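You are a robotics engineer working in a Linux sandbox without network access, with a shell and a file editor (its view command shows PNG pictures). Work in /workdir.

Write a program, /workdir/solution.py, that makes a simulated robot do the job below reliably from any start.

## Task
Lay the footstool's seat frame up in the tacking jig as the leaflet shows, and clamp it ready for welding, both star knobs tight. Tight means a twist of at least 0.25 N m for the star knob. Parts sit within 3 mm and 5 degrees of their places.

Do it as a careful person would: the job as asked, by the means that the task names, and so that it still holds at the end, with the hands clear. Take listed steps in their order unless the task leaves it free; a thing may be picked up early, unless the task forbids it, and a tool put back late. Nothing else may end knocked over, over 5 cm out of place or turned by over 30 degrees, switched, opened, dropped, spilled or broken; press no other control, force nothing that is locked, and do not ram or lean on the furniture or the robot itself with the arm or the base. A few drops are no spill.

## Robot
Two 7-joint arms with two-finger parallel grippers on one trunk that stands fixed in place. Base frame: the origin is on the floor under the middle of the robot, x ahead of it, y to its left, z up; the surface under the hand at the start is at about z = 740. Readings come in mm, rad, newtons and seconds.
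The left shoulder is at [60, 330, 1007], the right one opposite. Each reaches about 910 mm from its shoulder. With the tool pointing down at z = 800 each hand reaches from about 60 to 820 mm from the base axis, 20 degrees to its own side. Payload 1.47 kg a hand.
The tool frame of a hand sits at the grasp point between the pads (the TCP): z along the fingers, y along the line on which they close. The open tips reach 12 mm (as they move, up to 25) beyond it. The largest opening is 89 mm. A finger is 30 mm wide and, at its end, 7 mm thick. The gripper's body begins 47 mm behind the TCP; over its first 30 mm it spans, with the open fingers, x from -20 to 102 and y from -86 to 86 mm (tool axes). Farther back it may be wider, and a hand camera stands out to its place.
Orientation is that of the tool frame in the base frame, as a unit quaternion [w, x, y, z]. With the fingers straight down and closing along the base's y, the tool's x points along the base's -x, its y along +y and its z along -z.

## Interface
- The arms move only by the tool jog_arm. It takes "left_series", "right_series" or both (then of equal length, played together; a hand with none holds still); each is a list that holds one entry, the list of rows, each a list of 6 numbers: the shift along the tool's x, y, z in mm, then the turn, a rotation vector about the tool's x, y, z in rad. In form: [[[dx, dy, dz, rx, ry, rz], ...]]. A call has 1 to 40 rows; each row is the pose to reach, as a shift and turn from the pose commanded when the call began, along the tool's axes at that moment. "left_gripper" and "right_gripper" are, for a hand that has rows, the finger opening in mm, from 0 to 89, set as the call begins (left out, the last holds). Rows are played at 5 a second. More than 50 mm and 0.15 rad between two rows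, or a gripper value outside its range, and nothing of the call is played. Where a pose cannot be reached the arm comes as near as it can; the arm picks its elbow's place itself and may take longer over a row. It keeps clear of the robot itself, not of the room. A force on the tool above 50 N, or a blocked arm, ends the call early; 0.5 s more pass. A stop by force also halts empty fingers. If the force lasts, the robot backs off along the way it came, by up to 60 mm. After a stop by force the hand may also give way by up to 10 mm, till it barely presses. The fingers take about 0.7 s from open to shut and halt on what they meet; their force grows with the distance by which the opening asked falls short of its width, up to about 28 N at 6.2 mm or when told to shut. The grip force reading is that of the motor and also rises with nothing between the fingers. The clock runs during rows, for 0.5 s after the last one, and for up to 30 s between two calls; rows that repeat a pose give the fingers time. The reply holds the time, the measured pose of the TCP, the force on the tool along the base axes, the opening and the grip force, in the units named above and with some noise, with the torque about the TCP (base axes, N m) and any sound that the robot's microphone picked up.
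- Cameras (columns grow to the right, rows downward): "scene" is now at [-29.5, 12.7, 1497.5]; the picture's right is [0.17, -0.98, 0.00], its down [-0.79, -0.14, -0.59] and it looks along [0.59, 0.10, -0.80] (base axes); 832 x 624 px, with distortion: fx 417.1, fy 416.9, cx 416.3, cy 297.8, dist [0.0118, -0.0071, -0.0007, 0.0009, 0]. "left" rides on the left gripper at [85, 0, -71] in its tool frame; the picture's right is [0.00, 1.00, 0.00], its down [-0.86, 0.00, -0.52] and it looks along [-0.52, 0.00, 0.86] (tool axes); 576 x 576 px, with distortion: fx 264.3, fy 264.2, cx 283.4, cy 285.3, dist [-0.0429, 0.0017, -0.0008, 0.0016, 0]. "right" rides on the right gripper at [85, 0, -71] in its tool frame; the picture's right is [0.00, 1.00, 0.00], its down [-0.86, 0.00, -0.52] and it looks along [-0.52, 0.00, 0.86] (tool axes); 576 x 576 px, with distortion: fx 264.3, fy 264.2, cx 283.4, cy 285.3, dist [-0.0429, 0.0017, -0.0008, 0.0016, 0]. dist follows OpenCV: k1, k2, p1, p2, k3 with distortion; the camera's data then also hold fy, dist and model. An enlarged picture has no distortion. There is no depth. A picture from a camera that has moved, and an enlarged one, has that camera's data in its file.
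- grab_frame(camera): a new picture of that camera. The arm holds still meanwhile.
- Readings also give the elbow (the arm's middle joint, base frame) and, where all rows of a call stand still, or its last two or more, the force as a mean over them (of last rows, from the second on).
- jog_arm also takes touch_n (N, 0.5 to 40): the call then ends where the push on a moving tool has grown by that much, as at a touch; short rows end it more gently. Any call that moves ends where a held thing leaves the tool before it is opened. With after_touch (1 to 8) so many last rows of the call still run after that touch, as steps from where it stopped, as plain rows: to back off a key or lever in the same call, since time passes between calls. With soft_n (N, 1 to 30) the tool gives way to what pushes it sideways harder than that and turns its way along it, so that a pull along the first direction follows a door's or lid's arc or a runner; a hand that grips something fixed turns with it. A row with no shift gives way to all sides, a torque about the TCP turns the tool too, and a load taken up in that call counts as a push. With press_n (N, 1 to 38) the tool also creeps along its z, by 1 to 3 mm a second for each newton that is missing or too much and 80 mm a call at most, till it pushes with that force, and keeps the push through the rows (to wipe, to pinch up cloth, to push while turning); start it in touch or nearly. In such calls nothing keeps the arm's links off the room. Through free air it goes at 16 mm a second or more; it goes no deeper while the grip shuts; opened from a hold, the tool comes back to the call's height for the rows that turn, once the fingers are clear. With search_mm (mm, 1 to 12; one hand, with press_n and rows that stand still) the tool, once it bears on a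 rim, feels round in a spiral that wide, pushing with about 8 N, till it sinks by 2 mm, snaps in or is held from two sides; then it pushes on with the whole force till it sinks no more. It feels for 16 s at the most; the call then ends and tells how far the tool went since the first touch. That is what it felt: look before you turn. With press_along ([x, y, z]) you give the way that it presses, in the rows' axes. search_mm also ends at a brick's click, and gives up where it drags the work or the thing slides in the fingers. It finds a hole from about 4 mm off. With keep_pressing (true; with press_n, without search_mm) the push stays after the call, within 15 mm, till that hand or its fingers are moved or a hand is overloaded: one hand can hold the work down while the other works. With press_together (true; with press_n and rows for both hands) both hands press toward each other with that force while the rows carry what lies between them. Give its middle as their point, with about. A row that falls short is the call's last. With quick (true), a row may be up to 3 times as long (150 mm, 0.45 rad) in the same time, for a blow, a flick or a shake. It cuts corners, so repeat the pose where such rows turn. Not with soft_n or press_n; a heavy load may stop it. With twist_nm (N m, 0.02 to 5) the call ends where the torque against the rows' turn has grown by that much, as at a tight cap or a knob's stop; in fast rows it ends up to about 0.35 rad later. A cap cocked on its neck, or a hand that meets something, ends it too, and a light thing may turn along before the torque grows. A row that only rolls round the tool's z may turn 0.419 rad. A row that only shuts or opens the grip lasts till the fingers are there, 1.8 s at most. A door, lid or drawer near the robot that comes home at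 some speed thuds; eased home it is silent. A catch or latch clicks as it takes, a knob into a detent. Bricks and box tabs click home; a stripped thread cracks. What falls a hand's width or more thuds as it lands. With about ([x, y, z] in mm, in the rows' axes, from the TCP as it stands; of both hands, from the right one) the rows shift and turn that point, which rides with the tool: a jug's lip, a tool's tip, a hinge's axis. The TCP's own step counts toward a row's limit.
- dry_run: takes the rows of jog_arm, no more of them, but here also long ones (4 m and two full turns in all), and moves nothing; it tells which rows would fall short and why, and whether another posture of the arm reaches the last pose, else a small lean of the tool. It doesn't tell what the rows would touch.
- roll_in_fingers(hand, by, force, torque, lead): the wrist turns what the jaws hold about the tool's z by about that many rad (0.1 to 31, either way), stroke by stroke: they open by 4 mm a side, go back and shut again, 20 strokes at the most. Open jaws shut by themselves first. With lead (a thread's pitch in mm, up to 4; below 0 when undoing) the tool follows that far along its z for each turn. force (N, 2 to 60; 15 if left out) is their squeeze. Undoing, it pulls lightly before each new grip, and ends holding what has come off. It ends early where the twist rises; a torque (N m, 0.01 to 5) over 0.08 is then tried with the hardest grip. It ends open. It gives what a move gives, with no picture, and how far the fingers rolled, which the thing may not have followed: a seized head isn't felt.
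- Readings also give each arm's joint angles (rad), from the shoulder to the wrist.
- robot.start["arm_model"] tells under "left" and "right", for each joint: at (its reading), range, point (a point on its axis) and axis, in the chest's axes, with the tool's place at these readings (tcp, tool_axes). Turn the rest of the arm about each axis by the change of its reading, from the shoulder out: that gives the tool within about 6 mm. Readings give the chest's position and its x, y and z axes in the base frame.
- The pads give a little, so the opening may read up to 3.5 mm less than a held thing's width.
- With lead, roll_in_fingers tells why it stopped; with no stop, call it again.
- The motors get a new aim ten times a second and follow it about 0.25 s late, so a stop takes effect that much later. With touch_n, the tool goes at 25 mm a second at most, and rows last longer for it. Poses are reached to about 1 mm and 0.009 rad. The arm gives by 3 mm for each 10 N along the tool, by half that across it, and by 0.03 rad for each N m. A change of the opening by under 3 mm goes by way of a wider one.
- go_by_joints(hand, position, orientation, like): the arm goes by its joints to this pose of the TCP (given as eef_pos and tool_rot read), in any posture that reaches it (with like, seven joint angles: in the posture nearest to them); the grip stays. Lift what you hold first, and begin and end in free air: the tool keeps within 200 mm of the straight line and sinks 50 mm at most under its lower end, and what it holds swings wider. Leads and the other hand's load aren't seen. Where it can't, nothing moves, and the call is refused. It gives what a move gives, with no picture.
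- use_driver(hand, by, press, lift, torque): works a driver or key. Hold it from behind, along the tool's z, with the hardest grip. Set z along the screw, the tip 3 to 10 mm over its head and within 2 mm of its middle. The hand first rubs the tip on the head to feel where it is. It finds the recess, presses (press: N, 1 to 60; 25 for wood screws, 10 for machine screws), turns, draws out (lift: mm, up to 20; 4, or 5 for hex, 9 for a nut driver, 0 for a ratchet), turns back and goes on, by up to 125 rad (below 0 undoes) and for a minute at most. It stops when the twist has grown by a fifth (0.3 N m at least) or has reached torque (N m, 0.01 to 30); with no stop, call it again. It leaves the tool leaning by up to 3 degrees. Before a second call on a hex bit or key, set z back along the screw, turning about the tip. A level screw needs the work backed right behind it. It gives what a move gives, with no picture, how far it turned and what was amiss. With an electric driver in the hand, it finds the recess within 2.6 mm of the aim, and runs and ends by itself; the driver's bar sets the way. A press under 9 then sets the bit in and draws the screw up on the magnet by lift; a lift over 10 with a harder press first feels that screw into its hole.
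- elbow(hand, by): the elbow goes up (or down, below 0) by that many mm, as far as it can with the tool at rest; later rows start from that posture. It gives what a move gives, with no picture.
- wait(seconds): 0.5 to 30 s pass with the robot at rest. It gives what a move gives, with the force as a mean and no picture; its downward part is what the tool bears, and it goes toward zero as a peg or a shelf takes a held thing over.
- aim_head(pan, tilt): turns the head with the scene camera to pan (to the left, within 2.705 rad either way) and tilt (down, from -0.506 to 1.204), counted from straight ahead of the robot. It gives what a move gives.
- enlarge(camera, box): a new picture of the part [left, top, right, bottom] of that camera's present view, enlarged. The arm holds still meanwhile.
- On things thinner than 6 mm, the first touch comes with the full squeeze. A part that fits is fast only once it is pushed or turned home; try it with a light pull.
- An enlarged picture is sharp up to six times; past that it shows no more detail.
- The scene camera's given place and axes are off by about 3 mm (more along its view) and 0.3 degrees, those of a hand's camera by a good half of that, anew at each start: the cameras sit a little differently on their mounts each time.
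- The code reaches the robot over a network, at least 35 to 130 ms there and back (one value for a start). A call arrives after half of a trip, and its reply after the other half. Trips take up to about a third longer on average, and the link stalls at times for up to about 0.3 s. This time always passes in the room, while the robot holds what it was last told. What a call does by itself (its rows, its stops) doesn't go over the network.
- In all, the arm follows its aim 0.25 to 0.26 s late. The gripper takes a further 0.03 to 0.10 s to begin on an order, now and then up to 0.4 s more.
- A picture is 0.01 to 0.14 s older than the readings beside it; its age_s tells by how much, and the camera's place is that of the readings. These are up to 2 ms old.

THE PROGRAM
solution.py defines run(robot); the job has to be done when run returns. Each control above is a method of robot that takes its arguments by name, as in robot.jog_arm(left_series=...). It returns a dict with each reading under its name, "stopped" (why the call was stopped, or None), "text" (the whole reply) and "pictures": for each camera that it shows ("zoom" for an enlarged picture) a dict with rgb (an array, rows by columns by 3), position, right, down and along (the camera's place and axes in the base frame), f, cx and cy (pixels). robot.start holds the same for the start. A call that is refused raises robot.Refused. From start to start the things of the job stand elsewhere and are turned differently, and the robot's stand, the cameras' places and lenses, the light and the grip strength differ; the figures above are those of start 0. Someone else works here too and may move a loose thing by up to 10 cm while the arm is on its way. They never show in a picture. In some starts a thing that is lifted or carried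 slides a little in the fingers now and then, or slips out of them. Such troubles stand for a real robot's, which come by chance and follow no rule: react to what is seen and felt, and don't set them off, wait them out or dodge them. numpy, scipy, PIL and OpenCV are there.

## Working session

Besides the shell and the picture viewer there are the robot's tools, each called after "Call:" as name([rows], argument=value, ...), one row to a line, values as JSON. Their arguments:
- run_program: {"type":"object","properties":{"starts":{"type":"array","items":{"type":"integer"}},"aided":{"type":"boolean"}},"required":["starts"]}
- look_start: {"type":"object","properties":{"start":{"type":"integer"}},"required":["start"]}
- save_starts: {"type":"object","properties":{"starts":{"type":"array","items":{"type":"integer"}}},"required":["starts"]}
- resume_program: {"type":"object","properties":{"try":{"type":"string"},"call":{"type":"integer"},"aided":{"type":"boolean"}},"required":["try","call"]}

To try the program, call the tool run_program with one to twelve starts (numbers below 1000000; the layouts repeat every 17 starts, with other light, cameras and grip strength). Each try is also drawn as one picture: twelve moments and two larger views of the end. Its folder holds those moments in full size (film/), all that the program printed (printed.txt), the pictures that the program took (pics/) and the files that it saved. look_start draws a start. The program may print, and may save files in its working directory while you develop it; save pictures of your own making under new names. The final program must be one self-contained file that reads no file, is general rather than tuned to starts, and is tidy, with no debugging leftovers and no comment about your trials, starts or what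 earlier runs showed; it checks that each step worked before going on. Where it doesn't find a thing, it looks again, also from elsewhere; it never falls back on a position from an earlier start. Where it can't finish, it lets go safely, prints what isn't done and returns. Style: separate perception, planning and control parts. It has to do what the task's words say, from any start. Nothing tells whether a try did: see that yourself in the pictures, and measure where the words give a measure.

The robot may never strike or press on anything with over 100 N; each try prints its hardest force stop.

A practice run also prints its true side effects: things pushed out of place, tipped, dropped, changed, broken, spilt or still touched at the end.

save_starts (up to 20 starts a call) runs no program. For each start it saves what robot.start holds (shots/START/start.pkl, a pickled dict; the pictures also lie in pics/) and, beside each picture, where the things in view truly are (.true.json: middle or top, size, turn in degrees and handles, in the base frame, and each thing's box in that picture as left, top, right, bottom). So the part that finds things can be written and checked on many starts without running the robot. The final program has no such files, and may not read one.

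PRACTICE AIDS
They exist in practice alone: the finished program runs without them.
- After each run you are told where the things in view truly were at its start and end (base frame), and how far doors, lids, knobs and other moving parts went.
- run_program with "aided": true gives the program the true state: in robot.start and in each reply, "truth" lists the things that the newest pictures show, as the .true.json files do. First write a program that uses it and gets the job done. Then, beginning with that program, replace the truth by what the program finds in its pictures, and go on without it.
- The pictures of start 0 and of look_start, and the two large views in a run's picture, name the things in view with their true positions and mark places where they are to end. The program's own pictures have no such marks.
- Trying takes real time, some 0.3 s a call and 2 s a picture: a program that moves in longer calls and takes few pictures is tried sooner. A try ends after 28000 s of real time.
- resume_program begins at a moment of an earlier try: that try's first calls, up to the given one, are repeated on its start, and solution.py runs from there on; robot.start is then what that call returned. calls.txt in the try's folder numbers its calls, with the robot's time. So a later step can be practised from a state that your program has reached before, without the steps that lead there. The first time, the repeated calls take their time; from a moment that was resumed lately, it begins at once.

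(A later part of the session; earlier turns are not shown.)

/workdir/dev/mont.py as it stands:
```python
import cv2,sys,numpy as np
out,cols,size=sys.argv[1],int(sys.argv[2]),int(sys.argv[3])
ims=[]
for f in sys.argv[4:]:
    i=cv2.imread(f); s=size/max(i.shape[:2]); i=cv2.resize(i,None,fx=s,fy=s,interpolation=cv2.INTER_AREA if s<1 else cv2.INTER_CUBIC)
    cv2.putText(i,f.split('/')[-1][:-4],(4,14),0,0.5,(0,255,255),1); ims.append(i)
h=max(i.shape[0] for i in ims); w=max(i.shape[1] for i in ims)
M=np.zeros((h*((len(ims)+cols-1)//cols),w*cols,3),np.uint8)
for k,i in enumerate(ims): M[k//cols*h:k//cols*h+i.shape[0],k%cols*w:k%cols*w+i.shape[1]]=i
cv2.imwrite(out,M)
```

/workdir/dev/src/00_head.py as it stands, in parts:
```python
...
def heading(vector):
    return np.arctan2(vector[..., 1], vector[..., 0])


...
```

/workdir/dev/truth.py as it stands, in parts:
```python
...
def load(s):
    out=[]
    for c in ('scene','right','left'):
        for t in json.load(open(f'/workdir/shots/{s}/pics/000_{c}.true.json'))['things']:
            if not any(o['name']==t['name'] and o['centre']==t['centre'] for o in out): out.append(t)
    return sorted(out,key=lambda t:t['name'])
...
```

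View /tmp/a.png

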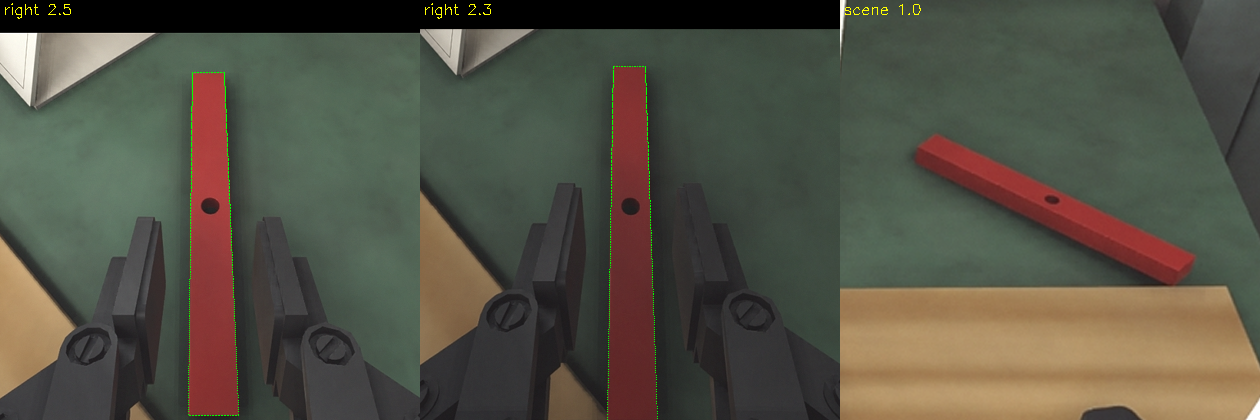

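```bash
cd /workdir/dev && python3 - <<'EOF'
from vload import *
import glob
np.set_printoptions(precision=1,suppress=True)
for f in sorted(glob.glob('../runs/014_start25/v[56]*_*.pkl')):
    d=pickle.load(open(f,'rb')); n=int(f.split('/v')[1][:3])
    if 540<n<680:
        if 'stock' in f:
            for nm,p,pl in d['parts']:
                if nm=='clamp bar' and pl is None: print(n,'predicted',p[:3,3],np.degrees(S.heading(p[:3,0])).round())
        else: print(n,'seen',d['fit'][:3,3],np.degrees(S.heading(d['fit'][:3,0])).round())
EOF
grep -v "  key" ../runs/014_start25/log.txt | sed -n '/^\[538 1082\] SLIDE/,/^\[692/p' | cut -c1-150
```

```text
541 seen [ 866.6 -251.4  746. ] 90.0
573 predicted [ 810.  -307.9  746. ] 65.0
575 seen [ 819.  -296.7  746. ] 76.0
606 predicted [ 819.  -341.7  746. ] 26.0
608 seen [ 816.5 -299.4  746. ] 76.0
639 predicted [ 817.1 -344.4  746. ] 26.0
641 seen [ 820.  -326.9  746. ] 66.0
672 predicted [ 788.3 -358.8  746. ] 16.0
675 seen [ 810.  -354.4  746. ] 58.0
[538 1082] SLIDE clamp bar [868.0, -251.0, 746.0] [-56.7, -57.3, 0.0] right 30
[541 1097]   loose m0.85 d [-1.2, -0.1, -0.0] deg [-0.0, 0.0, -0.1]
[545 1104]   feel True err [0.1, 1.0, 2.7] 2N
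[573 1169] STOCK 19 placed 16 jig [640.05, 90.03, 766.06] real 1523
[573 1169]    new clamp bar [818.9, -296.4, 746.0] z axis [0.0, 0.0, 1.0] m 1.0 None
[573 1169] SLIDE clamp bar [819.0, -296.0, 746.0] [-16.7, -38.7, 0.0] right 20
[575 1181]   loose m0.76 d [0.1, -0.3, -0.0] deg [-0.0, 0.0, -0.0]
[578 1188]   feel True err [0.3, -1.1, 2.4] 2N
[606 1250] STOCK 19 placed 16 jig [640.05, 90.03, 766.06] real 1611
[606 1250]    new clamp bar [818.2, -299.9, 746.0] z axis [0.0, -0.0, 1.0] m 1.0 None
[606 1250] SLIDE clamp bar [818.0, -300.0, 746.0] [-16.6, -38.5, 0.0] right 20
[608 1261]   loose m0.70 d [-1.7, 0.4, -0.0] deg [0.0, 0.0, 0.8]
[611 1267]   feel True err [-0.0, 0.4, 2.5] 2N
[639 1329] STOCK 19 placed 16 jig [640.05, 90.03, 766.06] real 1696
[639 1329]    new clamp bar [821.3, -327.3, 746.0] z axis [0.0, 0.0, 1.0] m 1.0 None
[639 1329] SLIDE clamp bar [821.0, -327.0, 746.0] [-33.0, -32.8, 0.0] right 30
[641 1341]   loose m0.81 d [-1.2, 0.5, -0.0] deg [0.0, 0.0, 0.1]
[644 1348]   feel True err [0.7, 0.9, 2.5] 2N
[672 1411] STOCK 19 placed 16 jig [640.05, 90.03, 766.06] real 1784
[672 1411]    new clamp bar [809.7, -354.4, 746.0] z axis [0.0, 0.0, 1.0] m 0.99 None
[672 1411] MOVE clamp bar [810.0, -354.0, 746.0] > 0 right c4.3 lean 20/20 open 30.0
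[675 1423]   loose m1.00 d [0.3, 0.0, -0.0] deg [0.0, -0.0, 0.0]
[679 1430]   grip 20.2 27.6 F [0.7, -0.6, -0.7]
[684 1436]   hand m1.00 d [-0.2, -0.2, 0.4] deg [-0.0, 0.1, -0.0]
[688 1445]   feel False err [0.3, -0.1, 1.0] 4N
[692 1448]   seat m1.00 d [0.5, -0.0, -0.2] deg [-0.4, -0.0, 0.1]
```

```bash
cd /workdir/runs && for s in 20 25 30; do grep -B1 -A3 "ROLL" 014_start$s/log.txt | grep -v "  key" | cut -c1-100; done; grep -v "  key" 014_start21/log.txt | sed -n '/^\[7[0-9] .*MOVE/,/^\[102/p' | cut -c1-120; for s in 18 19 20 21 25 30; do echo -n "$s: "; grep "  hand" 014_start$s/log.txt | awk '{printf "%s%s%s%s ", $4,$6,$7,$8}'; echo; done
```

```text
[467 917]   feel True err [-0.8, -1.1, 7.2] 3N
[468 982]   ROLL [589.6, 18.4, 836.9] 17.453 
[469 1045]   ROLL [590.2, 18.4, 834.6] 15.708 
[470 1080]   ROLL [590.2, 18.4, 833.7] 4.974 the twist at the wrist rose to the torque asked for
[473 1082]   seat m0.73 d [0.5, -0.6, -0.2] deg [-0.1, 0.2, -21.9]
--
[527 1190]   feel True err [0.4, -0.3, 7.8] 3N
[528 1252]   ROLL [590.3, -137.4, 832.9] 16.581 
[529 1316]   ROLL [590.5, -137.5, 830.9] 16.406 
[530 1351]   ROLL [590.4, -137.8, 829.6] 4.974 the twist at the wrist rose to the torque asked for
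[533 1353]   seat m0.78 d [-0.1, -0.3, 0.1] deg [0.1, -0.1, -20.3]
[706 1472]   feel True err [0.5, -0.2, 7.3] 3N
[707 1537]   ROLL [639.9, 12.1, 831.2] 18.326 
[708 1600]   ROLL [640.1, 12.1, 828.7] 15.533 
[709 1636]   ROLL [640.0, 12.2, 827.6] 4.52 the twist at the wrist rose to the torque asked for
[712 1638]   seat m0.88 d [0.0, 0.3, -0.5] deg [-0.0, 0.3, 19.7]
[533 1080]   feel True err [0.5, 0.4, 7.0] 3N
[534 1146]   ROLL [689.9, -136.8, 833.0] 20.595 
[535 1208]   ROLL [689.0, -138.1, 831.2] 15.708 
[536 1234]   ROLL [689.9, -137.6, 830.8] 2.025 the twist at the wrist rose to the torque asked for
[539 1236]   seat m0.87 d [-0.1, -0.0, -0.8] deg [0.2, 0.0, -17.1]
--
[632 1401]   feel True err [-0.1, 0.7, 7.4] 3N
[633 1465]   ROLL [689.9, 17.6, 834.3] 17.279 
[634 1528]   ROLL [690.2, 18.0, 831.5] 15.533 
[635 1564]   ROLL [689.7, 17.7, 831.2] 5.411 the twist at the wrist rose to the torque asked for
[638 1566]   seat m0.75 d [0.1, 0.4, -0.8] deg [0.0, 0.4, -23.8]
18: m0.74[0.2,0.1,0.1] m0.39[0.0,0.0,0.2] m0.62[0.1,0.1,-0.0] 
19: m0.73[-0.0,-0.0,0.2] m0.52[-0.0,0.1,0.0] m0.37[-0.0,-0.0,0.1] m0.73[0.3,-0.1,0.3] m0.97[-0.2,-0.1,0.0] m0.98[-0.0,0.3,1.0] m0.86[-0.2,0.1,-0.0] m0.94[-0.1,-0.0,0.1] m0.97[0.1,-0.1,0.2] m0.68[0.4,0.1,0.7] m0.87[0.1,-0.1,0.4] m0.94[-0.0,-0.1,0.4] m0.79[0.2,0.0,0.4] m0.80[-0.1,0.1,0.3] 
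20: m0.44[0.1,-0.0,0.0] m0.72[0.0,0.1,-0.0] m0.61[0.1,0.0,0.3] m0.74[0.4,0.0,0.6] m0.96[0.0,-0.4,-0.2] m0.97[-0.2,-0.0,0.2] m0.88[0.1,-0.2,0.0] m0.97[0.4,0.2,0.0] m0.89[0.1,0.0,0.1] m0.90[-0.2,-0.1,-0.1] m0.69[-0.3,-0.1,0.4] m0.78[-1.0,-0.2,0.9] m0.83[0.3,0.1,-0.2] m0.86[-0.1,0.1,-0.0] m0.99[-0.2,-0.3,-0.3] m1.00[0.4,0.3,0.3] m1.00[0.2,-0.1,0.4] m0.86[0.2,-0.1,0.0] m0.97[0.2,-0.2,-1.2] m0.90[1.3,0.3,-3.1] m0.72[-0.3,0.1,-0.2] 
21: m0.78[0.3,0.0,0.2] m0.22[2.4,-0.0,5.4] m0.86[1.5,0.0,2.0] m0.56[-0.1,0.0,-0.1] 
25: m0.61[0.1,0.1,0.0] m0.68[-0.1,0.1,0.1] m0.66[0.0,-0.0,-0.1] m0.94[0.6,0.2,0.2] m0.83[0.0,0.0,0.8] m0.96[-0.2,-0.1,-0.3] m0.96[-0.2,0.3,-0.9] m0.68[0.1,-0.1,-0.1] m0.83[-0.1,0.2,-0.2] m0.98[-0.3,-0.0,0.1] m0.85[0.4,0.1,0.2] m0.96[-0.2,0.1,0.4] m0.89[0.3,0.0,0.5] m0.92[-0.2,0.1,-0.0] m0.93[-0.2,0.0,0.3] m0.87[-0.2,-0.1,0.4] m1.00[-0.7,0.3,3.4] m1.00[-0.2,-0.2,0.4] m0.51[-0.0,-0.0,-0.0] 
30: m0.77[-0.2,0.1,-0.0] m0.93[0.1,-0.1,0.3] m0.83[-0.1,0.0,0.3] m0.78[0.8,-0.0,1.7] m0.96[-0.5,-0.4,0.2] m0.96[0.0,-0.1,0.4] m0.94[0.0,-0.2,-0.2] m0.67[0.2,0.2,-0.2] m0.89[-0.3,-0.0,0.5] m0.67[-0.1,-0.1,0.1] m0.89[0.0,-0.2,0.6] m0.70[-0.3,-0.1,0.3] m1.00[-0.1,0.4,0.3] m0.89[-0.1,-0.0,-0.0] m0.95[0.1,0.2,0.2] m1.00[0.0,0.2,0.6] m0.98[-0.4,-0.3,-0.1] m1.00[-0.0,0.2,0.1] m0.81[0.3,-0.1,0.2] m0.84[-0.1,0.2,-0.0] m0.78[-0.2,0.1,0.4] m0.75[0.1,0.1,0.1] m0.81[-0.4,-0.1,0.0] m0.85[-0.0,-0.1,0.3] m0.85[-0.4,-0.1,-0.2] 
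```

```bash
cd /workdir/runs && grep -v "  key" 014_start21/log.txt | sed -n '/MOVE/,$p' | sed -n 8,22p | cut -c1-130; ls 014_start21/d*hand*; grep -v "  key" 014_start20/log.txt | sed -n '/^\[47[0-9].*MOVE/,/^\[528/p' | cut -c1-130; python3 ../dev/mont.py /tmp/a.png 1 800 $(ls 014_start21/d*hand* | sed -n 2,3p)
```

```text
[83 178]   loose m0.99 d [0.2, 0.5, 0.0] deg [0.0, -0.0, 0.0]
[87 184]   grip 13.9 28.3 F [-0.4, 0.2, -0.1]
[91 192]   hand m0.22 d [2.4, -0.0, 5.4] deg [0.0, 1.0, -0.0]
[96 200]   feel True err [0.4, -0.3, 10.5] 4N
[97 217]   SEARCH [343.1, -118.4, 813.9] [1.0, -0.1, -3.2] 
[98 234]   SEARCH [341.0, -119.3, 811.0] [-1.8, -0.9, -2.9] 
[101 235]   hand m0.86 d [1.5, 0.0, 2.0] deg [-0.0, 2.4, 0.0]
[105 242]   feel True err [0.5, -0.0, 2.0] 4N
[109 245]   seat m1.00 d [0.4, -0.1, 0.1] deg [0.0, -0.1, 0.0]
[109 245] MOVE stop pin [269.0, 409.0, 772.0] > 2 left c0.6 lean 20/20 open 24.0
[113 263]   loose m0.98 d [0.5, 0.1, -0.0] deg [0.0, 0.0, -0.0]
[116 268]   grip 13.6 28.4 F [0.4, 0.2, -0.6]
[121 279]   hand m0.56 d [-0.1, 0.0, -0.1] deg [-0.0, -0.0, 0.0]
[125 287]   feel True err [-0.5, -0.5, 1.6] 4N
[129 290]   seat m1.00 d [-0.1, 0.0, 0.1] deg [0.0, -0.1, 0.0]
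014_start21/d071_hand.jpg
014_start21/d091_hand.jpg
014_start21/d101_hand.jpg
014_start21/d121_hand.jpg
[473 1082] MOVE star knob [753.0, -512.0, 758.0] > None right c5.5 lean 10/10 open 48.0
[477 1102]   loose m0.77 d [-1.1, 0.2, 0.0] deg [-0.0, 0.0, -0.5]
[482 1110]   grip 38.3 27.9 F [0.4, -0.2, 0.2]
[486 1117]   hand m0.97 d [0.2, -0.2, -1.2] deg [-10.3, 0.2, -1.9]
[491 1126]   feel True err [0.1, -0.3, 2.8] 4N
[495 1129]   loose m0.78 d [-0.1, -1.2, 0.0] deg [0.0, 0.0, 0.3]
[495 1129] MOVE star knob [420.0, -1.0, 768.0] > None right c2.2 lean 45/45 open 48.0
[497 1140]   loose m0.82 d [1.5, -2.2, 0.0] deg [-0.0, 0.0, -1.4]
[500 1145]   grip 38.2 28.3 F [0.3, 0.6, 0.7]
[504 1154]   hand m0.90 d [1.3, 0.3, -3.1] deg [-0.0, -0.0, 0.1]
[509 1162]   feel False err [0.5, 0.0, 1.9] 4N
[513 1165]   loose m0.97 d [0.2, -0.8, -0.0] deg [0.0, 0.0, 0.8]
[513 1165] MOVE star knob [540.0, 159.0, 765.0] > 0 right c0.4 lean 0/0 open 48.0
[515 1169]   loose m0.88 d [0.1, -0.2, 0.0] deg [0.0, 0.0, -0.3]
[519 1176]   grip 38.4 28.1 F [0.0, 0.5, -0.1]
[523 1182]   hand m0.72 d [-0.3, 0.1, -0.2] deg [0.0, -0.0, 1.1]
[527 1190]   feel True err [0.4, -0.3, 7.8] 3N
[528 1252]   ROLL [590.3, -137.4, 832.9] 16.581 
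```

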